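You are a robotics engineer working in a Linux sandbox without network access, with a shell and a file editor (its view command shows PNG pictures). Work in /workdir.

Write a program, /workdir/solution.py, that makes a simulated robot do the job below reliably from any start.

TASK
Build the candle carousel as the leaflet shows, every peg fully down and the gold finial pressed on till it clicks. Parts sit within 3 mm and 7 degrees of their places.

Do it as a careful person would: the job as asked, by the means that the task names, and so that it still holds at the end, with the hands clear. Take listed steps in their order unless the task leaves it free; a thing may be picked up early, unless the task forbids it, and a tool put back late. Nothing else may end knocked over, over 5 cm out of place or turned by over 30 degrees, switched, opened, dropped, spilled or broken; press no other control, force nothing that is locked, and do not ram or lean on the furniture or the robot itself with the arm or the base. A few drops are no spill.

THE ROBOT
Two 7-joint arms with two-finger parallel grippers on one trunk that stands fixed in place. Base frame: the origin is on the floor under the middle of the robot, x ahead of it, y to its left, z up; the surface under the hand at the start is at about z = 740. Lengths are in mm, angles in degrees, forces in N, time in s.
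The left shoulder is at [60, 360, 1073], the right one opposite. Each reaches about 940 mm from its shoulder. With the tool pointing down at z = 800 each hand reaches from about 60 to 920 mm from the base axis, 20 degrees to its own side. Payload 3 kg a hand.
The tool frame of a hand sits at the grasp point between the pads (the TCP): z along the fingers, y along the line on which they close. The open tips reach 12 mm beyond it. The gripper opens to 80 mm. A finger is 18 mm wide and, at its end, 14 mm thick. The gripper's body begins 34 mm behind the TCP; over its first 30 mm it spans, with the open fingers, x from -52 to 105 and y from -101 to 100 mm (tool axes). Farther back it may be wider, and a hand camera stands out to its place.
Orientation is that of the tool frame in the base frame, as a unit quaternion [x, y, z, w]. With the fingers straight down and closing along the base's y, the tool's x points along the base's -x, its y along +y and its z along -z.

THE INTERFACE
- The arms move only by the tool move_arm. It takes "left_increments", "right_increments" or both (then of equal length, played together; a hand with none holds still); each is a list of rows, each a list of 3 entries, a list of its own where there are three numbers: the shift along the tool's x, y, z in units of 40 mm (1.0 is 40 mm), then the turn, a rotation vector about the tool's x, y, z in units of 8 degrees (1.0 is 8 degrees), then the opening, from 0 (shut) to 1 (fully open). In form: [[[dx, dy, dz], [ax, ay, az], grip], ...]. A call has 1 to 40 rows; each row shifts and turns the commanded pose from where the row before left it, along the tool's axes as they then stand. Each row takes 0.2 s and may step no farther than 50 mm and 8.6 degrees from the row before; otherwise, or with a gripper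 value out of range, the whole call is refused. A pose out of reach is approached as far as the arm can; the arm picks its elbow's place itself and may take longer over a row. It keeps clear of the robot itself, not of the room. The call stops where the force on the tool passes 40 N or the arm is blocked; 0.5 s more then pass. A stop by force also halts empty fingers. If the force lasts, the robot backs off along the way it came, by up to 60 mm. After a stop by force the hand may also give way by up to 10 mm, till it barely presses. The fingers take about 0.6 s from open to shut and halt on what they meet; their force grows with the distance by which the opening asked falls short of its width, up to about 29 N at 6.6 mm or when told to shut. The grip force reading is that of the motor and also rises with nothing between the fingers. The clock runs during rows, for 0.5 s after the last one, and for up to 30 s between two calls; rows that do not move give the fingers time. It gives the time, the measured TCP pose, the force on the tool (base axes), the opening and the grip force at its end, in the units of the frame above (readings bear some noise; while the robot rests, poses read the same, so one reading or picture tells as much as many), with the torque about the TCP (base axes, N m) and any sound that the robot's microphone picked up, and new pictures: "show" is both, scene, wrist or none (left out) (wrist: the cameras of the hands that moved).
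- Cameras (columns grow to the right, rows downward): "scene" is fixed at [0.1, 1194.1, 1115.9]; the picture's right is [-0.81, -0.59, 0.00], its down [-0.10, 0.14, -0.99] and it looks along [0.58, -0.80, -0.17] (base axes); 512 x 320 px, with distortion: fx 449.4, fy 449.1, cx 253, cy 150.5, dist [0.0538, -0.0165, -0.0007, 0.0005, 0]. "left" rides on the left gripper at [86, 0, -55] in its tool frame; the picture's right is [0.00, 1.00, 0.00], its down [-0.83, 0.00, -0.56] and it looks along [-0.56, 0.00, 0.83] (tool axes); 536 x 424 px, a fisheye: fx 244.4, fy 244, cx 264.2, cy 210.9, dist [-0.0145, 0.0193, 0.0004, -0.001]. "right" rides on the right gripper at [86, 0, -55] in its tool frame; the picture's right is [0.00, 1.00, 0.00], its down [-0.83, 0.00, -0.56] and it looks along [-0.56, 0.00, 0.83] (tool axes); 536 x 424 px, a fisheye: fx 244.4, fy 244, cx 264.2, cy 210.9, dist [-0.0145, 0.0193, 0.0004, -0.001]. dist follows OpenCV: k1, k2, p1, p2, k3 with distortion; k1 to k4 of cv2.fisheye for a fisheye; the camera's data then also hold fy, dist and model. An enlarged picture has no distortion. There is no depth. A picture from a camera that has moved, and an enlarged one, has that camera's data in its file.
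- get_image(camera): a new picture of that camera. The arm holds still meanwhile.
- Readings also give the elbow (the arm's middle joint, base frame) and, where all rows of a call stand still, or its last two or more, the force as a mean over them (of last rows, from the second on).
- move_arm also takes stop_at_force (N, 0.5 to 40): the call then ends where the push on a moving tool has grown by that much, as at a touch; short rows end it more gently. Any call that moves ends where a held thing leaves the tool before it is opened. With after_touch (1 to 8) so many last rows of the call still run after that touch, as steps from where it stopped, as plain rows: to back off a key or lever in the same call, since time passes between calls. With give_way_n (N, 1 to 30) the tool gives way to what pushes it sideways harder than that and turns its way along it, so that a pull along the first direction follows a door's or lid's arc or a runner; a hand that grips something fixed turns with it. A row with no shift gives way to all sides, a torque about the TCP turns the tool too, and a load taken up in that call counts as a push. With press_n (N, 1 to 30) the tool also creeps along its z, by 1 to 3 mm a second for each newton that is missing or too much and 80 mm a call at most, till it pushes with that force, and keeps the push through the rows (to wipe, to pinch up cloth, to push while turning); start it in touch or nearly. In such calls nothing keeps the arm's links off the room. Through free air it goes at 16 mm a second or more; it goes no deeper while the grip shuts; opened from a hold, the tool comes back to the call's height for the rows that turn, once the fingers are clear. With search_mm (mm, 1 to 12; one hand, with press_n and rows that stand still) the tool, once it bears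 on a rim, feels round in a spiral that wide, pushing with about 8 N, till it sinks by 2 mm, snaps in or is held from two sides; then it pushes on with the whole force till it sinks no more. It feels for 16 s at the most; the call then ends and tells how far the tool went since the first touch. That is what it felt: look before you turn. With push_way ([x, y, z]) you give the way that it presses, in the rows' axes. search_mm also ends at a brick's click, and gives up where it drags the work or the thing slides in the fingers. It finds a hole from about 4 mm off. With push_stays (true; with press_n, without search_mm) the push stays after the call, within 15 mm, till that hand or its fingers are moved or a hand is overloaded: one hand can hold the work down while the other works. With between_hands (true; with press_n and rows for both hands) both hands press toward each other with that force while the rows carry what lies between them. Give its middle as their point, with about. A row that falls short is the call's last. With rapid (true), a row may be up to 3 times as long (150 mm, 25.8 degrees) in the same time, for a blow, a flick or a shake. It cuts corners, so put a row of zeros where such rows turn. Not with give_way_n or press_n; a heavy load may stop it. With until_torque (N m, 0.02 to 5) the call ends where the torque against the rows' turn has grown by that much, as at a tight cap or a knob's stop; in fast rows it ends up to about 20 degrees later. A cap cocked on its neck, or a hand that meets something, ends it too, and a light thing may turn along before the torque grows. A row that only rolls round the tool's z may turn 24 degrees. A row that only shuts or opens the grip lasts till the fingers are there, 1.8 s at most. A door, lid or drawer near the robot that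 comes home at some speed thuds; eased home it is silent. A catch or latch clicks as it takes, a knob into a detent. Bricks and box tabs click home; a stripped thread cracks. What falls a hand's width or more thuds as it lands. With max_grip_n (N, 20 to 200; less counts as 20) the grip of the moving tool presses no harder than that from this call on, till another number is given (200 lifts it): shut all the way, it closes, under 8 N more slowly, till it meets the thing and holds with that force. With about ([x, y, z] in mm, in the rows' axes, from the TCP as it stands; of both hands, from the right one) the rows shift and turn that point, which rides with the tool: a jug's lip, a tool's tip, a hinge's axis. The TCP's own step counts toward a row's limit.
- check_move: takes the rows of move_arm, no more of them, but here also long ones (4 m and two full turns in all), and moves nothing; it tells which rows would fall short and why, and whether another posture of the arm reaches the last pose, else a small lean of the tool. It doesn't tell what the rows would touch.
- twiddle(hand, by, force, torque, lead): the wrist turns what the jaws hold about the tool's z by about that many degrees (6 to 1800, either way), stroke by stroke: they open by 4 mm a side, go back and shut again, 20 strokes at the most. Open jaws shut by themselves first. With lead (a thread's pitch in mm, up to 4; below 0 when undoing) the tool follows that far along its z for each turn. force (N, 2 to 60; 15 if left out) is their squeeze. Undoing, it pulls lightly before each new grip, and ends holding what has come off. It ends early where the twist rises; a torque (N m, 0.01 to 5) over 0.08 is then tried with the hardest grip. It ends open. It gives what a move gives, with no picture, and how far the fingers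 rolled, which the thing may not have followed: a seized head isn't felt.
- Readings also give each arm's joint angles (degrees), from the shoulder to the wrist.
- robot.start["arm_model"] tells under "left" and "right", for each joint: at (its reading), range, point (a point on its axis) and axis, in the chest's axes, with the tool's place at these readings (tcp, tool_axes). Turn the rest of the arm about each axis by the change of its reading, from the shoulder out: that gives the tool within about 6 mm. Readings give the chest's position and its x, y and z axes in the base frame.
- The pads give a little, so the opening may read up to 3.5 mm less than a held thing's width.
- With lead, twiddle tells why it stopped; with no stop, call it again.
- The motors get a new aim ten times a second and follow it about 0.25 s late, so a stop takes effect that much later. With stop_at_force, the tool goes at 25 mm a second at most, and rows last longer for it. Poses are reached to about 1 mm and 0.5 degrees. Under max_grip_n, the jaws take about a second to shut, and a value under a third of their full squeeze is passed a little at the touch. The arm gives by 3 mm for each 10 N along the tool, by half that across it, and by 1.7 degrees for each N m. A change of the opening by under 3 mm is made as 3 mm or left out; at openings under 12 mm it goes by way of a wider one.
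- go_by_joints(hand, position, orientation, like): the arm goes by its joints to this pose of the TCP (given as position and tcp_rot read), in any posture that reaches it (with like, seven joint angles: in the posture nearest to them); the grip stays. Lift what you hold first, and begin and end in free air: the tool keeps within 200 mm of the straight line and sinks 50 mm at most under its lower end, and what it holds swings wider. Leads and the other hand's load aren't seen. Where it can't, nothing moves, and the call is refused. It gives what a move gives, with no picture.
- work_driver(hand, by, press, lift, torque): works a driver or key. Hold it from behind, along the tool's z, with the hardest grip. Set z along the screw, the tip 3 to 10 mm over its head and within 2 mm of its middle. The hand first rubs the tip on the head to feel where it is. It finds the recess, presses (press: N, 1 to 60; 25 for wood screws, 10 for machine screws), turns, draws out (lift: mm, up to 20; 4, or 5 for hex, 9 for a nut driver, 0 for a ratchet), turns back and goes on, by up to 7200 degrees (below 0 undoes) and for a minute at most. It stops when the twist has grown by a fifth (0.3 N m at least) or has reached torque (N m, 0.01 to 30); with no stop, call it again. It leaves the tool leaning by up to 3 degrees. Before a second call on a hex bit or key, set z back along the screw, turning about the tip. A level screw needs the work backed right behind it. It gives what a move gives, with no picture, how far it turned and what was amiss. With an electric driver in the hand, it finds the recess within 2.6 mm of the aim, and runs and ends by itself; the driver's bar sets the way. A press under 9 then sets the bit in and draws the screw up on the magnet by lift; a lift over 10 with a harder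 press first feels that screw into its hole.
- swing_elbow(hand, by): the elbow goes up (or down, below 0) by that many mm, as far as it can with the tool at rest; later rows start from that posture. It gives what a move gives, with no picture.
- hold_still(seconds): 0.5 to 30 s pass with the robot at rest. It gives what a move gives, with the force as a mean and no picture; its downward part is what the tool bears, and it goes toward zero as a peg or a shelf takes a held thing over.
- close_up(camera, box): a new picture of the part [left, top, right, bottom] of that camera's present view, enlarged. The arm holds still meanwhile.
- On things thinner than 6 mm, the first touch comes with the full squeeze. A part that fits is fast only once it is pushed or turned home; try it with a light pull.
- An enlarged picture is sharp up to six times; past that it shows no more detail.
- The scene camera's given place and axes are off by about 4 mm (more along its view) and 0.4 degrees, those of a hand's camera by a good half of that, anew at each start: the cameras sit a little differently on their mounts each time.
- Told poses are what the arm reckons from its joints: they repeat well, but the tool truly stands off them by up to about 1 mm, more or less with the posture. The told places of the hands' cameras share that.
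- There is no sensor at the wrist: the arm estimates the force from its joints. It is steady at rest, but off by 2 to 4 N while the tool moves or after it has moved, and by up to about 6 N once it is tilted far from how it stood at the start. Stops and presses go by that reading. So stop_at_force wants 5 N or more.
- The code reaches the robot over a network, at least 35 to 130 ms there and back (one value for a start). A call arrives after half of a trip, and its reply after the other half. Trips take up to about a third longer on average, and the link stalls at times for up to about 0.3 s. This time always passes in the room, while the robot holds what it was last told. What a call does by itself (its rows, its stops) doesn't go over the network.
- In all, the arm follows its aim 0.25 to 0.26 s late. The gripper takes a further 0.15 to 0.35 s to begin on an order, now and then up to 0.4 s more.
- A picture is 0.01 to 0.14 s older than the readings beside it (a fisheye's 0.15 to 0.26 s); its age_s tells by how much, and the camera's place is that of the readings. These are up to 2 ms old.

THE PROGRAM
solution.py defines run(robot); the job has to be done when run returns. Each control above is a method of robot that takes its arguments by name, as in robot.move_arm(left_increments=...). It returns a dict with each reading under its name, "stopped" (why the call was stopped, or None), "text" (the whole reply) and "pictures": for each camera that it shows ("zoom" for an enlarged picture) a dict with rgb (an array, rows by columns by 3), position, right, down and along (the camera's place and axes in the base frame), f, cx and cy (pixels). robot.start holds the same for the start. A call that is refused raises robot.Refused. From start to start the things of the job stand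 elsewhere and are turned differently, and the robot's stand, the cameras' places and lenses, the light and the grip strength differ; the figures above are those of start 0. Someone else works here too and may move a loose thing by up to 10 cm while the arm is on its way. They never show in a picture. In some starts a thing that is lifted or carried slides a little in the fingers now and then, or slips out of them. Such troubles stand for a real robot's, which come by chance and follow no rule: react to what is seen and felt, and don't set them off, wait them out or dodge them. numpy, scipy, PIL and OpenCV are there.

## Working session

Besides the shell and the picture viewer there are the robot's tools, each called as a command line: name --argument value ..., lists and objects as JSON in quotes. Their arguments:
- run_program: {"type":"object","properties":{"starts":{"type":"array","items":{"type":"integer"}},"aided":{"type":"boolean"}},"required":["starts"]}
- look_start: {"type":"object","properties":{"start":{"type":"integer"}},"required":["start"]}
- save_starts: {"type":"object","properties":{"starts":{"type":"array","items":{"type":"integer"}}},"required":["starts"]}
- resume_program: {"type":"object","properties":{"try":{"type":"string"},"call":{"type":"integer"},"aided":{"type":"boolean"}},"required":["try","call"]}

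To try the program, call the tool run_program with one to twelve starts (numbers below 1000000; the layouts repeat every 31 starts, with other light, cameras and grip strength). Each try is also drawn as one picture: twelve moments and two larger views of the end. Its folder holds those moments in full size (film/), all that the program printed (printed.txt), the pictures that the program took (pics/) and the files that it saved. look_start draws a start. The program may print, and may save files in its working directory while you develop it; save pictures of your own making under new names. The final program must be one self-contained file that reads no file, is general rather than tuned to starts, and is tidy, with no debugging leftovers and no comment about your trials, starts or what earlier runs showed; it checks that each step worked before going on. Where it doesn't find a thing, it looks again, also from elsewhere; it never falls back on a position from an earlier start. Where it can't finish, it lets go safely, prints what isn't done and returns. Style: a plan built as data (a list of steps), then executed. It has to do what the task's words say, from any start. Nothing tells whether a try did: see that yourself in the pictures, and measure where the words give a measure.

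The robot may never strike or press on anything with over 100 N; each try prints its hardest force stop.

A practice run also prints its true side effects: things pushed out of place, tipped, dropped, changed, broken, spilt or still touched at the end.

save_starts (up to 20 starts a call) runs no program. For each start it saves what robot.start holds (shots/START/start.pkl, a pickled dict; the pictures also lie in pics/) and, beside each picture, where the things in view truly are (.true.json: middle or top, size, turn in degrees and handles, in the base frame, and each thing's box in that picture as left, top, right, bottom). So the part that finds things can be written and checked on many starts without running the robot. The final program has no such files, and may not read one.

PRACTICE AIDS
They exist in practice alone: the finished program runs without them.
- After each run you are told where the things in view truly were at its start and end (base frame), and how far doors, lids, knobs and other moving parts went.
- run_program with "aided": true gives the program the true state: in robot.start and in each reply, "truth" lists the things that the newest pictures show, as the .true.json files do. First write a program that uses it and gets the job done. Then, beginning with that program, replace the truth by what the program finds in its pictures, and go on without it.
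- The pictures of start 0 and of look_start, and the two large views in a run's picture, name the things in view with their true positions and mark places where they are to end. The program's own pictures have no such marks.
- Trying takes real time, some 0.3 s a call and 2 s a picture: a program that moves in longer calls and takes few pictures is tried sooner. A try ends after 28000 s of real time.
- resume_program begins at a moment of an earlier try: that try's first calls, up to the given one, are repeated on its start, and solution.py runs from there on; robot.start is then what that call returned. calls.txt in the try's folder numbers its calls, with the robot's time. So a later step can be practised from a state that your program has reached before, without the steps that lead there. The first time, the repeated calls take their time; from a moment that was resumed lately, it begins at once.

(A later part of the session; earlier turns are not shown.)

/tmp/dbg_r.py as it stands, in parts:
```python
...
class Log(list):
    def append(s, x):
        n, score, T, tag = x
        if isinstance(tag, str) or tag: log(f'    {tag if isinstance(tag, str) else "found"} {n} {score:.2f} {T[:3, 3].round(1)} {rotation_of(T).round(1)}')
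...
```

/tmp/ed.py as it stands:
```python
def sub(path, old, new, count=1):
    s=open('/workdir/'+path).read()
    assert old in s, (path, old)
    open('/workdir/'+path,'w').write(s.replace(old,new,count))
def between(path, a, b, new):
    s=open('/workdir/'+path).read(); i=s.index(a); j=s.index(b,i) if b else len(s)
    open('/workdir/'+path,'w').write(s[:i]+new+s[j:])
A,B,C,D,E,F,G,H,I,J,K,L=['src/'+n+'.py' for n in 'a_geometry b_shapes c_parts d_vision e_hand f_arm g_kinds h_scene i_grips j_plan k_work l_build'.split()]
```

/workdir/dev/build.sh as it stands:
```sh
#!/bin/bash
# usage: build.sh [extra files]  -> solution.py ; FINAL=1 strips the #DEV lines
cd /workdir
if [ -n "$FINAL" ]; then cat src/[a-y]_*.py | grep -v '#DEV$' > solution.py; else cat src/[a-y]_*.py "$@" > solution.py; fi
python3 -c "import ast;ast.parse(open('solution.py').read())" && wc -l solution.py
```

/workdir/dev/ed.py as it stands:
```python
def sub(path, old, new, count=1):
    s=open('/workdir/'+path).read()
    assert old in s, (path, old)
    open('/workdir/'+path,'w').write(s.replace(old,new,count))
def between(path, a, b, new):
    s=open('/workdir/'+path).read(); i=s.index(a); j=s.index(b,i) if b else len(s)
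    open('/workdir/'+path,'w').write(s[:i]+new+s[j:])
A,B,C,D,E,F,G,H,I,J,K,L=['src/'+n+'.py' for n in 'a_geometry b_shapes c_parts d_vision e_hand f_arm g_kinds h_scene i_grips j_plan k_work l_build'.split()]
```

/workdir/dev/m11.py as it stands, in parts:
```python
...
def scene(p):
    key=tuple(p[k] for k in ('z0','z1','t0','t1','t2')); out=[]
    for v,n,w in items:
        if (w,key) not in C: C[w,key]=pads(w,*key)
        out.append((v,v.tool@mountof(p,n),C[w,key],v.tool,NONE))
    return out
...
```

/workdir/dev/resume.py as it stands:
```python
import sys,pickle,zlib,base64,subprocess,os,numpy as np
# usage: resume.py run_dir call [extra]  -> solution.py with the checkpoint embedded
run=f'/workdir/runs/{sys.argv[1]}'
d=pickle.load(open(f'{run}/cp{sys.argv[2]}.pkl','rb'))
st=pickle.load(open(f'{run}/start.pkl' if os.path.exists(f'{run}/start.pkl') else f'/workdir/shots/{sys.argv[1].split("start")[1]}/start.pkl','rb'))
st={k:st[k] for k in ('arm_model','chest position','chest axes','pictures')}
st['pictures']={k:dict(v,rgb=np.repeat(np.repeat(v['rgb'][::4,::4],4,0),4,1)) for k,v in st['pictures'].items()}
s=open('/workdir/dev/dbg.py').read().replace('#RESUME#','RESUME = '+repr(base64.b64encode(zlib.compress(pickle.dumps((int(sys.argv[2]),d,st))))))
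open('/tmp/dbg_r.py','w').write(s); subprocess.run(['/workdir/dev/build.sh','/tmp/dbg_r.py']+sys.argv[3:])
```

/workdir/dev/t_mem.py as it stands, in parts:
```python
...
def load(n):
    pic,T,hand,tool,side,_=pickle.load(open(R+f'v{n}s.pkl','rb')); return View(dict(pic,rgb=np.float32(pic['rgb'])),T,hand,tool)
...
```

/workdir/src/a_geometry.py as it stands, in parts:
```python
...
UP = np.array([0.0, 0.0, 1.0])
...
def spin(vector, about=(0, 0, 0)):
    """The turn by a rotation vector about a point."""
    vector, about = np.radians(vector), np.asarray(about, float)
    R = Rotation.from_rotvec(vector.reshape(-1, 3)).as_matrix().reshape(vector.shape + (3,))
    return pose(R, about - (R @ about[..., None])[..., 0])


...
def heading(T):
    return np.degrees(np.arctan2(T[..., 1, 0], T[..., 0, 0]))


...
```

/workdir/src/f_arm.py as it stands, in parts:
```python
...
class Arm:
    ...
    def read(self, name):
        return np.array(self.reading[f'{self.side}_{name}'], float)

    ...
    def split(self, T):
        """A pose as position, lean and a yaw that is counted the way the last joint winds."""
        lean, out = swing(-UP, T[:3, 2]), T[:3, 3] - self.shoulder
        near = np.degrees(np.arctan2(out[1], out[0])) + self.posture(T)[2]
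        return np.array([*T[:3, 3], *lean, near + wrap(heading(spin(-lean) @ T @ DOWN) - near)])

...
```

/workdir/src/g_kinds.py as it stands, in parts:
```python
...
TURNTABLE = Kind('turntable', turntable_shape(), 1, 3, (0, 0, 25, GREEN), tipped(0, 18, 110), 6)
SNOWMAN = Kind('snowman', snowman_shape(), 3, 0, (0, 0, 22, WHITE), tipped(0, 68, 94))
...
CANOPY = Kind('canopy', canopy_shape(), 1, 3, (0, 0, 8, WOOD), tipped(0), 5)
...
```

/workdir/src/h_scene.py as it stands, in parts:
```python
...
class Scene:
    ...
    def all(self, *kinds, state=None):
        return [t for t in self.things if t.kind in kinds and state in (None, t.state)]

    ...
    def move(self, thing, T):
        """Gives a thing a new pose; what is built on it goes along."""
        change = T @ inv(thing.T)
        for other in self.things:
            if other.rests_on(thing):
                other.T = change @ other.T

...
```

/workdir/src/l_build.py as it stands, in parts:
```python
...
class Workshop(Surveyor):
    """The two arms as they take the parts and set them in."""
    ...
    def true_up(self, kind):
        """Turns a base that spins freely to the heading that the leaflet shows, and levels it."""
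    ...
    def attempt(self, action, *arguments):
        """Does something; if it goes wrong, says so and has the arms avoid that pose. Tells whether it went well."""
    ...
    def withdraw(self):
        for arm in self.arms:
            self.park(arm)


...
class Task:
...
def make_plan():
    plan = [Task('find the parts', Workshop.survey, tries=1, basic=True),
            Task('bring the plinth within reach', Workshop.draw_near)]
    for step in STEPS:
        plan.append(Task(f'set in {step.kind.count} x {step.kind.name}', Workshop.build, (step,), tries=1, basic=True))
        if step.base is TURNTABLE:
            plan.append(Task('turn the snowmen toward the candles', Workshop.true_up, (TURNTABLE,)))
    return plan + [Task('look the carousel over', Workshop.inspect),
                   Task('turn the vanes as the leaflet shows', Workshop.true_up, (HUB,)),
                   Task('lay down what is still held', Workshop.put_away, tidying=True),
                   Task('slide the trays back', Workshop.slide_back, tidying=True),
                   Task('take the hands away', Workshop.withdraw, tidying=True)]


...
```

run_program --starts '[311,316,322,323,336,339,314,326,321,333]'

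```text
start 311: the program ran to its end; ended at 1036 s after 585 calls; force stops 0; side effects: none; picture: runs/043_start311/film.png
truly, at the start (base frame, mm): carousel plinth middle [683.0, -17.0, 756.0], turned 162.0 degrees; carousel turntable middle [839.0, 332.0, 819.0], turned -92.0 degrees; carousel snowman middle [885.0, 437.0, 770.0], turned 137.0 degrees; carousel snowman middle [583.0, 293.0, 753.0], turned -87.0 degrees; carousel snowman middle [700.0, 471.0, 751.0], turned 170.0 degrees; carousel pillar middle [640.0, 364.0, 801.0], turned -92.0 degrees; carousel pillar middle [695.0, 362.0, 801.0], turned -92.0 degrees; carousel pillar middle [750.0, 360.0, 801.0], turned -92.0 degrees; carousel canopy middle [772.0, 217.0, 760.0], turned -92.0 degrees; vane hub middle [824.0, -396.0, 764.0], turned 34.0 degrees; carousel vane middle [580.0, -220.0, 746.0], turned -110.0 degrees; carousel vane middle [668.0, -252.0, 763.0], turned -92.0 degrees; carousel vane middle [718.0, -254.0, 763.0], turned -92.0 degrees; carousel vane middle [768.0, -256.0, 763.0], turned -92.0 degrees; carousel vane middle [818.0, -258.0, 763.0], turned -92.0 degrees; carousel vane middle [868.0, -259.0, 763.0], turned -92.0 degrees
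truly, at the end (base frame, mm): carousel plinth middle [684.0, -17.0, 756.0], turned 161.0 degrees; carousel turntable middle [684.0, -17.0, 818.0], turned 164.0 degrees; carousel snowman middle [655.0, -23.0, 793.0], turned -179.0 degrees; carousel snowman middle [704.0, -38.0, 793.0], turned 149.0 degrees; carousel snowman middle [693.0, 12.0, 793.0], turned 29.0 degrees; carousel pillar middle [750.0, -3.0, 800.0], turned -73.0 degrees; carousel pillar middle [639.0, 35.0, 800.0], turned -84.0 degrees; carousel pillar middle [662.0, -81.0, 800.0], turned -30.0 degrees; carousel canopy middle [678.0, -33.0, 844.0], turned 161.0 degrees; vane hub middle [684.0, -17.0, 885.0], turned 101.0 degrees; carousel vane middle [632.0, -62.0, 892.0], turned -139.0 degrees; carousel vane middle [671.0, 50.0, 893.0], turned 101.0 degrees; carousel vane middle [748.0, -39.0, 893.0], turned -19.0 degrees; carousel vane middle [735.0, 28.0, 893.0], turned 41.0 degrees; carousel vane middle [619.0, 5.0, 892.0], turned 161.0 degrees; carousel vane middle [697.0, -84.0, 892.0], turned -79.0 degrees
The carousel is built.

start 316: the program ran to its end; ended at 1174 s after 625 calls; force stops 0; side effects: none; picture: runs/043_start316/film.png
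truly, at the start (base frame, mm): carousel plinth middle [690.0, 68.0, 756.0], turned -82.0 degrees; carousel turntable middle [794.0, 419.0, 818.0], turned 3.0 degrees; carousel snowman middle [496.0, 261.0, 778.0], turned -163.0 degrees; carousel snowman middle [692.0, 457.0, 778.0], turned -165.0 degrees; carousel snowman middle [487.0, 445.0, 770.0], turned -46.0 degrees; carousel pillar middle [530.0, 440.0, 801.0], turned -90.0 degrees; carousel pillar middle [585.0, 440.0, 801.0], turned -90.0 degrees; carousel pillar middle [640.0, 440.0, 801.0], turned -90.0 degrees; carousel canopy middle [667.0, 298.0, 760.0], turned -90.0 degrees; vane hub middle [740.0, -333.0, 764.0], turned -67.0 degrees; carousel vane middle [521.0, -402.0, 750.0], turned -110.0 degrees; carousel vane middle [482.0, -204.0, 749.0], turned 164.0 degrees; carousel vane middle [568.0, -123.0, 753.0], turned 88.0 degrees; carousel vane middle [643.0, -185.0, 763.0], turned -84.0 degrees; carousel vane middle [692.0, -179.0, 763.0], turned -84.0 degrees; carousel vane middle [742.0, -174.0, 763.0], turned -84.0 degrees
truly, at the end (base frame, mm): carousel plinth middle [616.0, 93.0, 756.0], turned -82.0 degrees; carousel turntable middle [616.0, 93.0, 818.0], turned -81.0 degrees; carousel snowman middle [635.0, 70.0, 793.0], turned -165.0 degrees; carousel snowman middle [587.0, 88.0, 793.0], turned -97.0 degrees; carousel snowman middle [627.0, 121.0, 793.0], turned -94.0 degrees; carousel pillar middle [590.0, 30.0, 800.0], turned 175.0 degrees; carousel pillar middle [575.0, 147.0, 800.0], turned -82.0 degrees; carousel pillar middle [684.0, 102.0, 800.0], turned -116.0 degrees; carousel canopy middle [634.0, 95.0, 844.0], turned -83.0 degrees; vane hub middle [616.0, 93.0, 885.0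], turned -142.0 degrees; carousel vane middle [563.0, 51.0, 892.0], turned -142.0 degrees; carousel vane middle [626.0, 25.0, 892.0], turned -82.0 degrees; carousel vane middle [670.0, 135.0, 892.0], turned 38.0 degrees; carousel vane middle [553.0, 118.0, 893.0], turned 158.0 degrees; carousel vane middle [607.0, 160.0, 893.0], turned 98.0 degrees; carousel vane middle [680.0, 67.0, 892.0], turned -22.0 degrees
a part slipped out of the left hand.
The carousel is built.

start 322: the program ran to its end; ended at 1096 s after 597 calls; force stops 0; side effects: none; picture: runs/043_start322/film.png
truly, at the start (base frame, mm): carousel plinth middle [662.0, 80.0, 756.0], turned -172.0 degrees; carousel turntable middle [743.0, 527.0, 810.0], turned 66.0 degrees; carousel snowman middle [556.0, 535.0, 770.0], turned 69.0 degrees; carousel snowman middle [604.0, 536.0, 770.0], turned -98.0 degrees; carousel snowman middle [491.0, 374.0, 778.0], turned 123.0 degrees; carousel pillar middle [504.0, 438.0, 801.0], turned -83.0 degrees; carousel pillar middle [558.0, 444.0, 801.0], turned -83.0 degrees; carousel pillar middle [613.0, 451.0, 801.0], turned -83.0 degrees; carousel canopy middle [657.0, 313.0, 760.0], turned -83.0 degrees; vane hub middle [745.0, -314.0, 764.0], turned -89.0 degrees; carousel vane middle [516.0, -154.0, 763.0], turned -84.0 degrees; carousel vane middle [566.0, -149.0, 763.0], turned -84.0 degrees; carousel vane middle [615.0, -144.0, 763.0], turned -84.0 degrees; carousel vane middle [516.0, -346.0, 750.0], turned 138.0 degrees; carousel vane middle [715.0, -135.0, 763.0], turned -84.0 degrees; carousel vane middle [765.0, -130.0, 763.0], turned -84.0 degrees
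truly, at the end (base frame, mm): carousel plinth middle [642.0, 60.0, 756.0], turned -172.0 degrees; carousel turntable middle [642.0, 60.0, 818.0], turned 67.0 degrees; carousel snowman middle [669.0, 48.0, 793.0], turned -3.0 degrees; carousel snowman middle [638.0, 89.0, 793.0], turned -80.0 degrees; carousel snowman middle [617.0, 42.0, 793.0], turned 175.0 degrees; carousel pillar middle [579.0, 85.0, 800.0], turned -142.0 degrees; carousel pillar middle [651.0, -8.0, 800.0], turned -168.0 degrees; carousel pillar middle [695.0, 102.0, 800.0], turned -116.0 degrees; carousel canopy middle [644.0, 43.0, 844.0], turned -172.0 degrees; vane hub middle [642.0, 60.0, 885.0], turned -112.0 degrees; carousel vane middle [684.0, 5.0, 892.0], turned -52.0 degrees; carousel vane middle [574.0, 50.0, 892.0], turned -172.0 degrees; carousel vane middle [709.0, 69.0, 893.0], turned 8.0 degrees; carousel vane middle [616.0, -4.0, 892.0], turned -112.0 degrees; carousel vane middle [668.0, 123.0, 893.0], turned 68.0 degrees; carousel vane middle [600.0, 113.0, 893.0], turned 128.0 degrees
The carousel is built.

start 323: the program ran to its end; ended at 1146 s after 646 calls; force stops 0; side effects: none; picture: runs/043_start323/film.png
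truly, at the start (base frame, mm): carousel plinth middle [730.0, -70.0, 756.0], turned 32.0 degrees; carousel turntable middle [865.0, 348.0, 818.0], turned -143.0 degrees; carousel snowman middle [665.0, 296.0, 778.0], turned -174.0 degrees; carousel snowman middle [682.0, 140.0, 778.0], turned -167.0 degrees; carousel snowman middle [587.0, 123.0, 770.0], turned 118.0 degrees; carousel pillar middle [638.0, 335.0, 801.0], turned -90.0 degrees; carousel pillar middle [693.0, 334.0, 801.0], turned -90.0 degrees; carousel pillar middle [748.0, 334.0, 801.0], turned -90.0 degrees; carousel canopy middle [774.0, 192.0, 760.0], turned -90.0 degrees; vane hub middle [800.0, -501.0, 763.0], turned -42.0 degrees; carousel vane middle [613.0, -304.0, 763.0], turned -89.0 degrees; carousel vane middle [679.0, -504.0, 750.0], turned -143.0 degrees; carousel vane middle [713.0, -303.0, 763.0], turned -89.0 degrees; carousel vane middle [763.0, -302.0, 763.0], turned -89.0 degrees; carousel vane middle [813.0, -301.0, 763.0], turned -89.0 degrees; carousel vane middle [897.0, -344.0, 750.0], turned 56.0 degrees
truly, at the end (base frame, mm): carousel plinth middle [672.0, -18.0, 756.0], turned 32.0 degrees; carousel turntable middle [672.0, -18.0, 818.0], turned 33.0 degrees; carousel snowman middle [642.0, -20.0, 793.0], turned 147.0 degrees; carousel snowman middle [685.0, 9.0, 793.0], turned 180.0 degrees; carousel snowman middle [688.0, -43.0, 793.0], turned 75.0 degrees; carousel pillar middle [740.0, -17.0, 800.0], turned -85.0 degrees; carousel pillar middle [636.0, 40.0, 800.0], turned -86.0 degrees; carousel pillar middle [639.0, -78.0, 800.0], turned -42.0 degrees; carousel canopy middle [689.0, -18.0, 844.0], turned -89.0 degrees; vane hub middle [672.0, -18.0, 885.0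], turned -89.0 degrees; carousel vane middle [673.0, -87.0, 892.0], turned -89.0 degrees; carousel vane middle [730.0, 17.0, 892.0], turned 31.0 degrees; carousel vane middle [670.0, 50.0, 893.0], turned 91.0 degrees; carousel vane middle [731.0, -51.0, 892.0], turned -29.0 degrees; carousel vane middle [613.0, -53.0, 892.0], turned -149.0 degrees; carousel vane middle [612.0, 15.0, 893.0], turned 151.0 degrees
The carousel is built.

start 336: the program ran to its end; ended at 1096 s after 597 calls; force stops 0; side effects: none; picture: runs/043_start336/film.png
truly, at the start (base frame, mm): carousel plinth middle [633.0, 26.0, 756.0], turned -48.0 degrees; carousel turntable middle [840.0, 472.0, 810.0], turned -67.0 degrees; carousel snowman middle [835.0, 254.0, 778.0], turned 44.0 degrees; carousel snowman middle [618.0, 213.0, 778.0], turned -78.0 degrees; carousel snowman middle [557.0, 296.0, 778.0], turned 177.0 degrees; carousel pillar middle [590.0, 418.0, 801.0], turned -94.0 degrees; carousel pillar middle [645.0, 415.0, 801.0], turned -94.0 degrees; carousel pillar middle [700.0, 411.0, 801.0], turned -94.0 degrees; carousel canopy middle [719.0, 268.0, 760.0], turned -94.0 degrees; vane hub middle [852.0, -388.0, 763.0], turned 63.0 degrees; carousel vane middle [570.0, -199.0, 763.0], turned -90.0 degrees; carousel vane middle [703.0, -371.0, 758.0], turned -17.0 degrees; carousel vane middle [670.0, -199.0, 763.0], turned -90.0 degrees; carousel vane middle [720.0, -199.0, 763.0], turned -90.0 degrees; carousel vane middle [770.0, -199.0, 763.0], turned -90.0 degrees; carousel vane middle [820.0, -199.0, 763.0], turned -90.0 degrees
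truly, at the end (base frame, mm): carousel plinth middle [634.0, 26.0, 756.0], turned -48.0 degrees; carousel turntable middle [634.0, 26.0, 818.0], turned -167.0 degrees; carousel snowman middle [627.0, 55.0, 793.0], turned 29.0 degrees; carousel snowman middle [662.0, 17.0, 793.0], turned -95.0 degrees; carousel snowman middle [612.0, 6.0, 793.0], turned 154.0 degrees; carousel pillar middle [569.0, 47.0, 800.0], turned -106.0 degrees; carousel pillar middle [684.0, 72.0, 800.0], turned -130.0 degrees; carousel pillar middle [648.0, -41.0, 800.0], turned 7.0 degrees; carousel canopy middle [638.0, 9.0, 844.0], turned -168.0 degrees; vane hub middle [634.0, 26.0, 885.0], turned -168.0 degrees; carousel vane middle [613.0, -39.0, 893.0], turned -108.0 degrees; carousel vane middle [680.0, -24.0, 893.0], turned -48.0 degrees; carousel vane middle [588.0, 77.0, 892.0], turned 132.0 degrees; carousel vane middle [655.0, 91.0, 892.0], turned 72.0 degrees; carousel vane middle [701.0, 41.0, 892.0], turned 12.0 degrees; carousel vane middle [568.0, 12.0, 893.0], turned -168.0 degrees
The carousel is built.

start 339: the program ran to its end; ended at 1029 s after 588 calls; force stops 0; side effects: none; picture: runs/043_start339/film.png
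truly, at the start (base frame, mm): carousel plinth middle [725.0, 158.0, 756.0], turned 163.0 degrees; carousel turntable middle [832.0, 577.0, 818.0], turned 6.0 degrees; carousel snowman middle [567.0, 496.0, 751.0], turned -89.0 degrees; carousel snowman middle [602.0, 430.0, 778.0], turned -173.0 degrees; carousel snowman middle [565.0, 382.0, 751.0], turned 78.0 degrees; carousel pillar middle [637.0, 555.0, 801.0], turned -93.0 degrees; carousel pillar middle [692.0, 552.0, 801.0], turned -93.0 degrees; carousel pillar middle [747.0, 549.0, 801.0], turned -93.0 degrees; carousel canopy middle [767.0, 405.0, 760.0], turned -93.0 degrees; vane hub middle [867.0, -303.0, 762.0], turned 75.0 degrees; carousel vane middle [620.0, -99.0, 763.0], turned -90.0 degrees; carousel vane middle [670.0, -99.0, 763.0], turned -90.0 degrees; carousel vane middle [720.0, -99.0, 763.0], turned -90.0 degrees; carousel vane middle [770.0, -99.0, 763.0], turned -90.0 degrees; carousel vane middle [820.0, -99.0, 763.0], turned -90.0 degrees; carousel vane middle [870.0, -99.0, 763.0], turned -90.0 degrees
truly, at the end (base frame, mm): carousel plinth middle [641.0, 98.0, 756.0], turned 163.0 degrees; carousel turntable middle [641.0, 98.0, 818.0], turned 163.0 degrees; carousel snowman middle [612.0, 91.0, 793.0], turned 2.0 degrees; carousel snowman middle [661.0, 76.0, 793.0], turned 78.0 degrees; carousel snowman middle [650.0, 127.0, 793.0], turned 178.0 degrees; carousel pillar middle [594.0, 147.0, 800.0], turned -92.0 degrees; carousel pillar middle [621.0, 33.0, 800.0], turned -132.0 degrees; carousel pillar middle [707.0, 113.0, 800.0], turned -134.0 degrees; carousel canopy middle [658.0, 102.0, 844.0], turned -77.0 degrees; vane hub middle [640.0, 98.0, 885.0], turned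 -137.0 degrees; carousel vane middle [690.0, 144.0, 893.0], turned 43.0 degrees; carousel vane middle [590.0, 52.0, 892.0], turned -137.0 degrees; carousel vane middle [625.0, 165.0, 892.0], turned 103.0 degrees; carousel vane middle [575.0, 118.0, 891.0], turned 163.0 degrees; carousel vane middle [655.0, 32.0, 893.0], turned -77.0 degrees; carousel vane middle [705.0, 78.0, 894.0], turned -17.0 degrees
The carousel is built.

start 314: the program ran to its end; ended at 1198 s after 643 calls; force stops 0; side effects: none; picture: runs/043_start314/film.png
truly, at the start (base frame, mm): carousel plinth middle [724.0, 52.0, 756.0], turned -81.0 degrees; carousel turntable middle [903.0, 371.0, 810.0], turned -109.0 degrees; carousel snowman middle [588.0, 245.0, 770.0], turned 23.0 degrees; carousel snowman middle [884.0, 154.0, 751.0], turned 0.0 degrees; carousel snowman middle [693.0, 282.0, 759.0], turned 90.0 degrees; carousel pillar middle [630.0, 440.0, 801.0], turned -90.0 degrees; carousel pillar middle [685.0, 440.0, 801.0], turned -90.0 degrees; carousel pillar middle [740.0, 440.0, 801.0], turned -90.0 degrees; carousel canopy middle [767.0, 298.0, 760.0], turned -90.0 degrees; vane hub middle [847.0, -327.0, 764.0], turned 158.0 degrees; carousel vane middle [586.0, -156.0, 754.0], turned -110.0 degrees; carousel vane middle [661.0, -156.0, 763.0], turned -98.0 degrees; carousel vane middle [711.0, -163.0, 763.0], turned -98.0 degrees; carousel vane middle [760.0, -171.0, 763.0], turned -98.0 degrees; carousel vane middle [810.0, -178.0, 763.0], turned -98.0 degrees; carousel vane middle [859.0, -185.0, 763.0], turned -98.0 degrees
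truly, at the end (base frame, mm): carousel plinth middle [637.0, 61.0, 756.0], turned -83.0 degrees; carousel turntable middle [637.0, 61.0, 818.0], turned 148.0 degrees; carousel snowman middle [607.0, 62.0, 793.0], turned -94.0 degrees; carousel snowman middle [651.0, 34.0, 793.0], turned -8.0 degrees; carousel snowman middle [653.0, 86.0, 793.0], turned -3.0 degrees; carousel pillar middle [596.0, 115.0, 800.0], turned -82.0 degrees; carousel pillar middle [611.0, -2.0, 800.0], turned -150.0 degrees; carousel pillar middle [705.0, 69.0, 800.0], turned 18.0 degrees; carousel canopy middle [627.0, 75.0, 844.0], turned 37.0 degrees; vane hub middle [637.0, 61.0, 885.0], turned -142.0 degrees; carousel vane middle [583.0, 19.0, 892.0], turned -142.0 degrees; carousel vane middle [691.0, 102.0, 892.0], turned 38.0 degrees; carousel vane middle [628.0, 128.0, 892.0], turned 98.0 degrees; carousel vane middle [574.0, 87.0, 892.0], turned 158.0 degrees; carousel vane middle [700.0, 35.0, 893.0], turned -22.0 degrees; carousel vane middle [646.0, -7.0, 893.0], turned -82.0 degrees
the canopy has shifted in the fingers.
the canopy has shifted in the fingers.
The carousel is built.

start 326: the program ran to its end; ended at 1078 s after 594 calls; force stops 0; side effects: none; picture: runs/043_start326/film.png
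truly, at the start (base frame, mm): carousel plinth middle [606.0, 160.0, 756.0], turned 7.0 degrees; carousel turntable middle [707.0, 546.0, 818.0], turned 87.0 degrees; carousel snowman middle [562.0, 587.0, 770.0], turned 66.0 degrees; carousel snowman middle [527.0, 321.0, 778.0], turned -167.0 degrees; carousel snowman middle [725.0, 436.0, 778.0], turned 151.0 degrees; carousel pillar middle [479.0, 532.0, 801.0], turned -89.0 degrees; carousel pillar middle [534.0, 532.0, 801.0], turned -89.0 degrees; carousel pillar middle [589.0, 533.0, 801.0], turned -89.0 degrees; carousel canopy middle [618.0, 391.0, 760.0], turned -89.0 degrees; vane hub middle [620.0, -210.0, 764.0], turned 131.0 degrees; carousel vane middle [449.0, -50.0, 763.0], turned -95.0 degrees; carousel vane middle [499.0, -54.0, 763.0], turned -95.0 degrees; carousel vane middle [548.0, -58.0, 763.0], turned -95.0 degrees; carousel vane middle [598.0, -63.0, 763.0], turned -95.0 degrees; carousel vane middle [648.0, -67.0, 763.0], turned -95.0 degrees; carousel vane middle [698.0, -71.0, 763.0], turned -95.0 degrees
truly, at the end (base frame, mm): carousel plinth middle [572.0, 149.0, 756.0], turned 9.0 degrees; carousel turntable middle [573.0, 149.0, 818.0], turned 9.0 degrees; carousel snowman middle [596.0, 168.0, 793.0], turned 22.0 degrees; carousel snowman middle [578.0, 119.0, 793.0], turned -85.0 degrees; carousel snowman middle [545.0, 160.0, 793.0], turned -139.0 degrees; carousel pillar middle [520.0, 106.0, 800.0], turned 165.0 degrees; carousel pillar middle [561.0, 216.0, 800.0], turned -108.0 degrees; carousel pillar middle [636.0, 125.0, 800.0], turned -109.0 degrees; carousel canopy middle [589.0, 143.0, 844.0], turned -111.0 degrees; vane hub middle [573.0, 149.0, 885.0],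 turned 11.0 degrees; carousel vane middle [550.0, 84.0, 892.0], turned -109.0 degrees; carousel vane middle [506.0, 136.0, 893.0], turned -169.0 degrees; carousel vane middle [596.0, 213.0, 892.0], turned 71.0 degrees; carousel vane middle [640.0, 161.0, 892.0], turned 11.0 degrees; carousel vane middle [529.0, 200.0, 893.0], turned 130.0 degrees; carousel vane middle [617.0, 97.0, 892.0], turned -50.0 degrees
The carousel is built.

start 321: the program ran to its end; ended at 1079 s after 592 calls; force stops 0; side effects: none; picture: runs/043_start321/film.png
truly, at the start (base frame, mm): carousel plinth middle [778.0, -1.0, 756.0], turned 161.0 degrees; carousel turntable middle [890.0, 364.0, 810.0], turned -19.0 degrees; carousel snowman middle [730.0, 334.0, 759.0], turned -38.0 degrees; carousel snowman middle [843.0, 242.0, 778.0], turned -124.0 degrees; carousel snowman middle [703.0, 400.0, 778.0], turned -179.0 degrees; carousel pillar middle [597.0, 365.0, 801.0], turned -90.0 degrees; carousel pillar middle [652.0, 365.0, 801.0], turned -90.0 degrees; carousel pillar middle [707.0, 364.0, 801.0], turned -90.0 degrees; carousel canopy middle [733.0, 222.0, 760.0], turned -90.0 degrees; vane hub middle [837.0, -417.0, 764.0], turned -74.0 degrees; carousel vane middle [582.0, -277.0, 754.0], turned 92.0 degrees; carousel vane middle [656.0, -254.0, 763.0], turned -94.0 degrees; carousel vane middle [706.0, -258.0, 763.0], turned -94.0 degrees; carousel vane middle [607.0, -448.0, 749.0], turned -19.0 degrees; carousel vane middle [805.0, -266.0, 763.0], turned -94.0 degrees; carousel vane middle [855.0, -270.0, 763.0], turned -94.0 degrees
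truly, at the end (base frame, mm): carousel plinth middle [683.0, -1.0, 756.0], turned 160.0 degrees; carousel turntable middle [683.0, -1.0, 818.0], turned -80.0 degrees; carousel snowman middle [703.0, -23.0, 793.0], turned -5.0 degrees; carousel snowman middle [654.0, -6.0, 793.0], turned -41.0 degrees; carousel snowman middle [694.0, 28.0, 793.0], turned 149.0 degrees; carousel pillar middle [750.0, 11.0, 800.0], turned -65.0 degrees; carousel pillar middle [640.0, 52.0, 800.0], turned -74.0 degrees; carousel pillar middle [660.0, -65.0, 800.0], turned -33.0 degrees; carousel canopy middle [678.0, -17.0, 844.0], turned 160.0 degrees; vane hub middle [683.0, -1.0, 885.0], turned -20.0 degrees; carousel vane middle [631.0, -45.0, 892.0], turned -140.0 degrees; carousel vane middle [671.0, 66.0, 893.0], turned 100.0 degrees; carousel vane middle [619.0, 22.0, 892.0], turned 160.0 degrees; carousel vane middle [747.0, -24.0, 893.0], turned -20.0 degrees; carousel vane middle [735.0, 43.0, 893.0], turned 40.0 degrees; carousel vane middle [695.0, -68.0, 892.0], turned -80.0 degrees
The carousel is built.

start 333: the program ran to its end; ended at 1197 s after 657 calls; force stops 0; side effects: none; picture: runs/043_start333/film.png
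truly, at the start (base frame, mm): carousel plinth middle [729.0, -35.0, 756.0], turned 20.0 degrees; carousel turntable middle [804.0, 375.0, 818.0], turned 103.0 degrees; carousel snowman middle [585.0, 273.0, 778.0], turned -179.0 degrees; carousel snowman middle [680.0, 407.0, 778.0], turned 128.0 degrees; carousel snowman middle [585.0, 234.0, 778.0], turned 95.0 degrees; carousel pillar middle [619.0, 370.0, 801.0], turned -91.0 degrees; carousel pillar middle [674.0, 369.0, 801.0], turned -91.0 degrees; carousel pillar middle [729.0, 368.0, 801.0], turned -91.0 degrees; carousel canopy middle [753.0, 226.0, 760.0], turned -91.0 degrees; vane hub middle [884.0, -393.0, 763.0], turned 12.0 degrees; carousel vane middle [555.0, -255.0, 751.0], turned 65.0 degrees; carousel vane middle [656.0, -247.0, 763.0], turned -92.0 degrees; carousel vane middle [683.0, -445.0, 750.0], turned -38.0 degrees; carousel vane middle [756.0, -250.0, 763.0], turned -92.0 degrees; carousel vane middle [806.0, -251.0, 763.0], turned -92.0 degrees; carousel vane middle [856.0, -253.0, 763.0], turned -92.0 degrees
truly, at the end (base frame, mm): carousel plinth middle [684.0, 1.0, 756.0], turned 20.0 degrees; carousel turntable middle [684.0, 1.0, 818.0], turned 20.0 degrees; carousel snowman middle [694.0, -27.0, 793.0], turned 157.0 degrees; carousel snowman middle [704.0, 24.0, 793.0], turned 101.0 degrees; carousel snowman middle [655.0, 6.0, 793.0], turned -21.0 degrees; carousel pillar middle [751.0, -12.0, 800.0], turned 140.0 degrees; carousel pillar middle [661.0, 64.0, 800.0], turned -90.0 degrees; carousel pillar middle [641.0, -51.0, 800.0], turned 45.0 degrees; carousel canopy middle [673.0, -13.0, 844.0], turned 140.0 degrees; vane hub middle [684.0, 1.0, 885.0], turned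 140.0 degrees; carousel vane middle [672.0, -66.0, 893.0], turned -100.0 degrees; carousel vane middle [632.0, 45.0, 892.0], turned 140.0 degrees; carousel vane middle [749.0, 24.0, 893.0], turned 20.0 degrees; carousel vane middle [737.0, -43.0, 893.0], turned -40.0 degrees; carousel vane middle [620.0, -22.0, 892.0], turned -160.0 degrees; carousel vane middle [696.0, 68.0, 892.0], turned 80.0 degrees
a part slipped out of the right hand.
The carousel is built.
```

```bash
cd /workdir; ls runs/043_start311 runs/043_start311/film; python -c "
from PIL import Image
print(Image.open('runs/043_start311/film.png').size)"; for d in runs/043_*; do echo $d $(grep -ci "snap" $d/calls.txt); done; head -5 runs/043_start311/calls.txt
```

```text
runs/043_start311:
calls.txt
film
film.png
pics
printed.txt
solution.py

runs/043_start311/film:
00_0s.png
01_34s.png
02_97s.png
03_146s.png
04_189s.png
05_249s.png
06_311s.png
07_386s.png
08_485s.png
09_679s.png
10_848s.png
11_1036s.png
(1280, 1000)
runs/043_start311 0
runs/043_start314 0
runs/043_start316 0
runs/043_start321 0
runs/043_start322 0
runs/043_start323 0
runs/043_start326 0
runs/043_start333 0
runs/043_start336 0
runs/043_start339 0
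1 2.0 s move_arm
2 3.5 s move_arm
3 3.6 s close_up
4 5.0 s move_arm
5 5.1 s get_image
```

View /workdir/runs/043_start314/film.png

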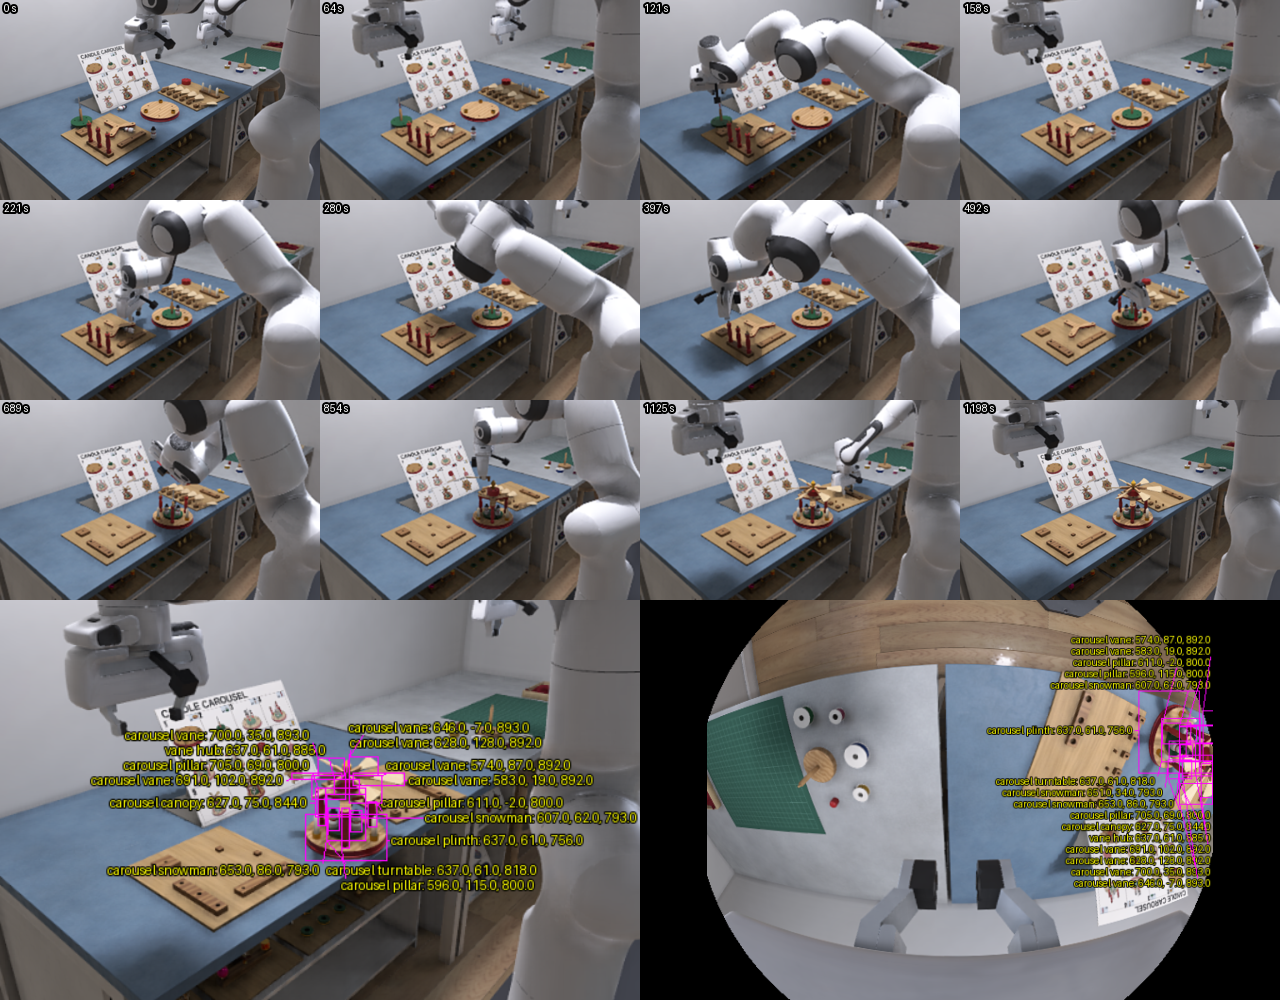

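```bash
cd /workdir && ls runs/043_start311/pics | tail -12; ls runs/043_start311/pics | wc -l; tail -12 runs/043_start311/calls.txt; du -sh runs; df -h /workdir | tail -1
```

```text
616_zoom.json
616_zoom.png
619_zoom.json
619_zoom.png
624_zoom.json
624_zoom.png
626_zoom.json
626_zoom.png
628_zoom.json
628_zoom.png
630_zoom.json
630_zoom.png
334
573 1011.1 s move_arm
574 1011.2 s check_move
575 1016.9 s move_arm
576 1016.9 s close_up
577 1018.5 s move_arm
578 1018.5 s close_up
579 1025.4 s move_arm
580 1025.4 s close_up
581 1027.0 s move_arm
582 1027.1 s close_up
583 1031.1 s check_move
584 1036.1 s move_arm
18G	runs
/dev/vda        252G   20G   62G  24% /
```

```bash
cd /workdir && cat > dev/ends.py <<'EOF'
import sys,glob,json,numpy as np
from PIL import Image, ImageDraw
runs=sorted(glob.glob(f'/workdir/runs/{sys.argv[1]}_start*')); W=400
out=Image.new('RGB',(W*4,W*((len(runs)+3)//4)))
for i,r in enumerate(runs):
    best=None
    for f in sorted(glob.glob(r+'/pics/*_zoom.json'),key=lambda f:int(f.split('/')[-1].split('_')[0]))[::-1][:14]:
        d=json.load(open(f)); 
        if d['position'][2]>1020: best=f; break
    im=Image.open(best[:-4]+'png').convert('RGB'); im.thumbnail((W,W)); ImageDraw.Draw(im).text((4,4),r[-8:]+' '+best.split('/')[-1],fill='yellow')
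    out.paste(im,(i%4*W,i//4*W))
out.save('/workdir/view/ends.png')
EOF
python dev/ends.py 043
```

```text
(no output)
```

View /workdir/view/ends.png

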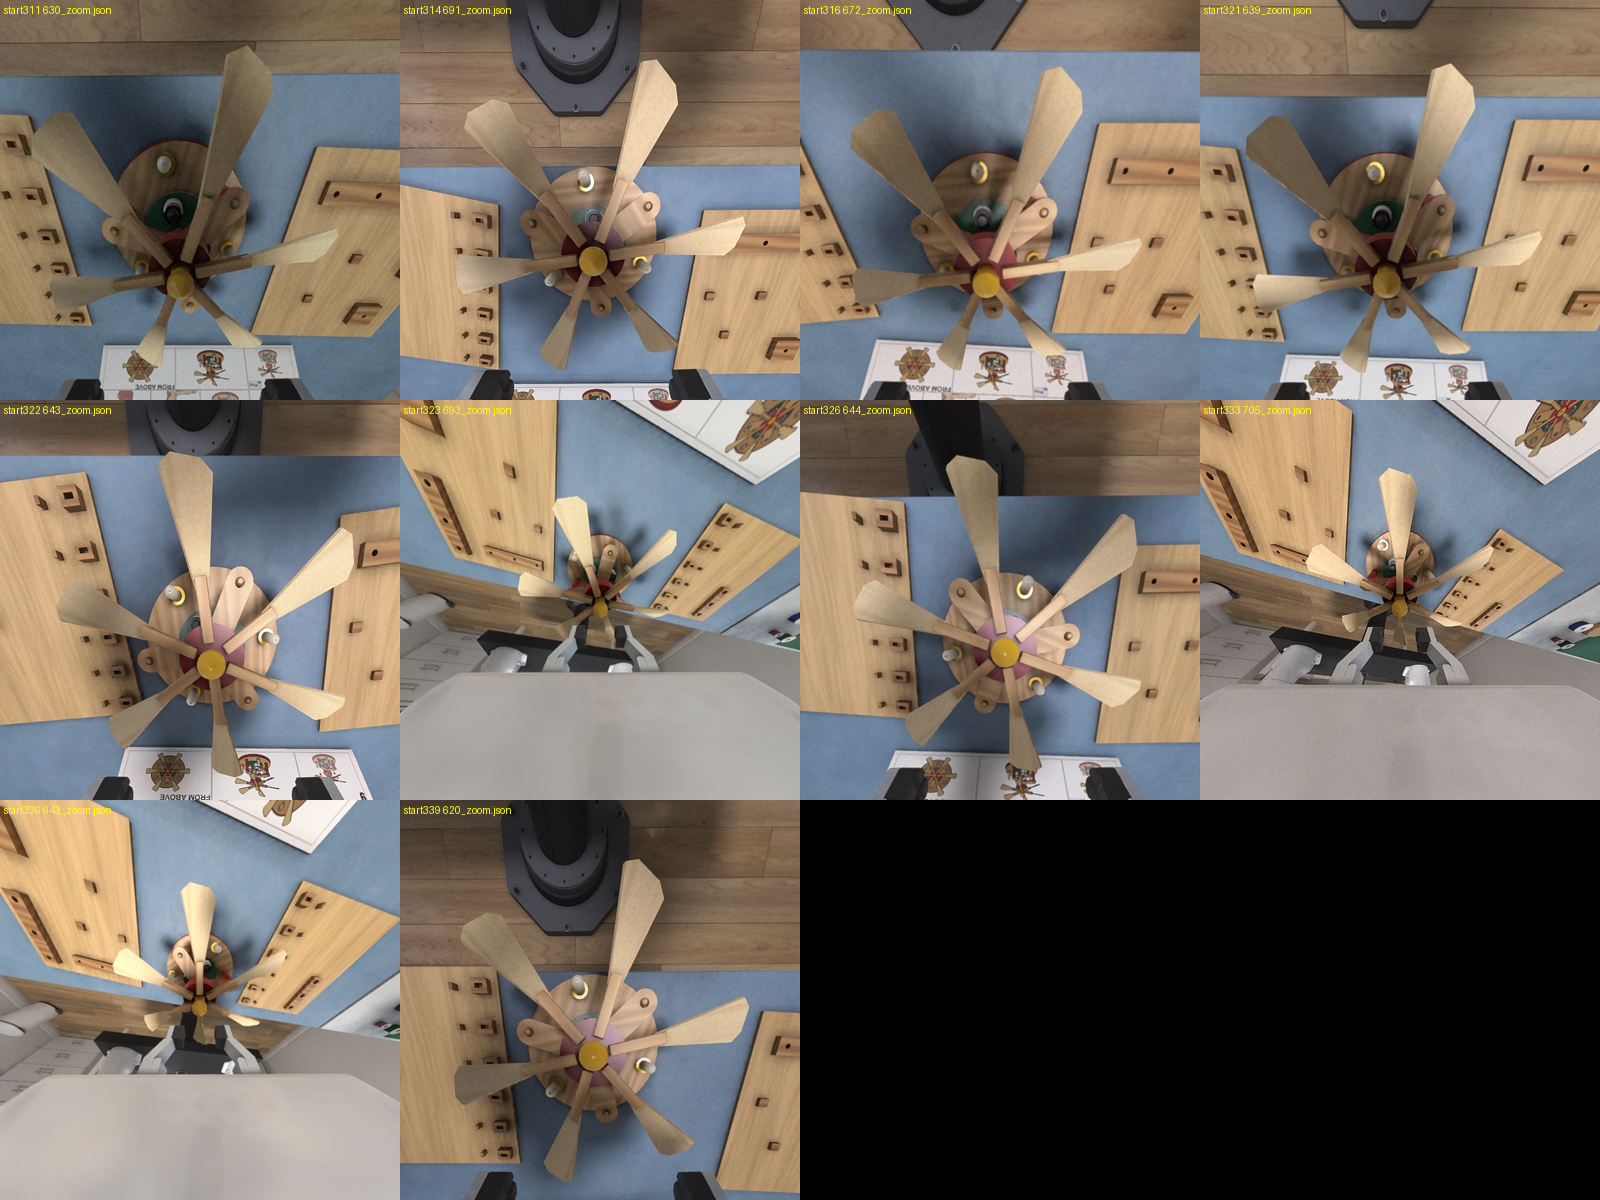

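```bash
cd /workdir && cat > /tmp/e.py <<'EOF'
exec(open('/workdir/dev/ed.py').read())
sub(L, "        if step.base is TURNTABLE:\n            plan.append(Task('turn the snowmen", "        if step.kind in (SNOWMAN, CANOPY):    # setting these in may turn the turntable\n            plan.append(Task('turn the snowmen")
EOF
python /tmp/e.py; for r in 033_start211 033_start207 033_start214; do echo $r; grep "CP.*\(fetch \['hub\|fetch \['canopy\)" runs/$r/log.txt; done
cat > /tmp/x.py <<'EOF'
def experiment(w, spy):
    (t,) = w.scene.all(TURNTABLE)
    up = Workshop.true_up.__closure__
    real = [c.cell_contents for c in up if callable(c.cell_contents) and getattr(c.cell_contents, '__name__', '') == 'true_up'][0]
    def truth():
        spy.get_image(camera='scene')
        log('TRUTH ' + str([(x.get('name'), x.get('turn', x.get('turned'))) for x in spy.truth if 'turntable' in str(x) or 'plinth' in str(x)]) + f' model {heading(t.T):.1f}')
    truth(); w.attempt(real, TURNTABLE); truth()
    for off in (11, -27):
        before = t.T
        w.attempt(Workshop.shove, t, spin(off * UP, t.T[:3, 3]), t); truth()
        w.scene.move(t, before)
        w.attempt(real, TURNTABLE); truth()
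    w.withdraw()
EOF
head -c 600 shots/1/pics/*scene*.true.json
```

```text
033_start211
1 CP 302 fetch ['canopy']  real 1369 MB (422, 258)
1 CP 328 fetch ['hub']  real 1484 MB (422, 258)
033_start207
1 CP 420 fetch ['canopy']  real 1735 MB (418, 221)
1 CP 444 fetch ['hub']  real 1844 MB (418, 221)
033_start214
1 CP 316 fetch ['canopy']  real 1336 MB (363, 182)
1 CP 341 fetch ['hub']  real 1473 MB (363, 190)
{"time_s": 0.0, "things": [{"name": "carousel plinth", "centre": [683.0, -17.0, 756.0], "size": [190.0, 190.0, 33.0], "yaw": 162.0, "tilt": 0, "foot_top_z": [740.0, 773.0], "box": [231, 156, 267, 175]}, {"name": "carousel turntable", "centre": [839.0, 332.0, 819.0], "size": [89.0, 89.0, 140.0], "yaw": -92.0, "tilt": 0, "foot_top_z": [749.0, 889.0], "box": [179, 162, 199, 190]}, {"name": "carousel snowman", "centre": [885.0, 437.0, 770.0], "size": [23.0, 23.0, 60.0], "yaw": 137.0, "tilt": 0, "foot_top_z": [740.0, 800.0], "box": [165, 185, 170, 198]}, {"name": "carousel snowman", "centre": [583.
```

```bash
cd /workdir && sed -i "s/(x.get('name'), x.get('turn', x.get('turned')))/(x['name'], x['yaw'], x['centre'])/; s/for x in spy.truth if/for x in (spy.truth['things'] if isinstance(spy.truth, dict) else spy.truth) if/" /tmp/x.py && python dev/resume.py 033_start211 328 /tmp/x.py
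```

```text
2483 solution.py
```

resume_program --try "033_start211" --call 328 --aided true

```text
start 211: the program ran to its end; ended at 679 s after 75 calls; force stops 0; side effects: none; picture: runs/044_start211/film.png
truly, at the start (base frame, mm): carousel plinth middle [652.0, 85.0, 756.0], turned -136.0 degrees; carousel turntable middle [854.0, 429.0, 810.0], turned 126.0 degrees; carousel snowman middle [549.0, 385.0, 778.0], turned -28.0 degrees; carousel snowman middle [601.0, 358.0, 778.0], turned -155.0 degrees; carousel snowman middle [640.0, 439.0, 778.0], turned 0.0 degrees; carousel pillar middle [561.0, 484.0, 801.0], turned -89.0 degrees; carousel pillar middle [616.0, 485.0, 801.0], turned -89.0 degrees; carousel pillar middle [671.0, 486.0, 801.0], turned -89.0 degrees; carousel canopy middle [700.0, 344.0, 760.0], turned -89.0 degrees; vane hub middle [788.0, -293.0, 764.0], turned -48.0 degrees; carousel vane middle [542.0, -179.0, 763.0], turned -92.0 degrees; carousel vane middle [592.0, -181.0, 763.0], turned -92.0 degrees; carousel vane middle [642.0, -182.0, 763.0], turned -92.0 degrees; carousel vane middle [692.0, -183.0, 763.0], turned -92.0 degrees; carousel vane middle [742.0, -185.0, 763.0], turned -92.0 degrees; carousel vane middle [792.0, -186.0, 763.0], turned -92.0 degrees
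truly, at the end (base frame, mm): carousel plinth middle [632.0, 76.0, 756.0], turned -135.0 degrees; carousel turntable middle [632.0, 76.0, 818.0], turned -15.0 degrees; carousel snowman middle [611.0, 97.0, 793.0], turned -114.0 degrees; carousel snowman middle [661.0, 84.0, 793.0], turned -161.0 degrees; carousel snowman middle [624.0, 47.0, 793.0], turned -21.0 degrees; carousel pillar middle [567.0, 58.0, 800.0], turned 144.0 degrees; carousel pillar middle [650.0, 141.0, 800.0], turned -118.0 degrees; carousel pillar middle [681.0, 27.0, 800.0], turned -144.0 degrees; carousel canopy middle [645.0, 63.0, 844.0], turned -135.0 degrees; vane hub middle [788.0, -293.0, 764.0], turned -48.0 degrees; carousel vane middle [542.0, -179.0, 763.0], turned -92.0 degrees; carousel vane middle [592.0, -181.0, 763.0], turned -92.0 degrees; carousel vane middle [642.0, -182.0, 763.0], turned -92.0 degrees; carousel vane middle [692.0, -183.0, 763.0], turned -92.0 degrees; carousel vane middle [742.0, -185.0, 763.0], turned -92.0 degrees; carousel vane middle [791.0, -186.0, 763.0], turned -92.0 degrees
the turntable did not follow the hand.
the turntable did not follow the hand.
the turntable is not where it was.
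built 11 real 243 MB 384
```

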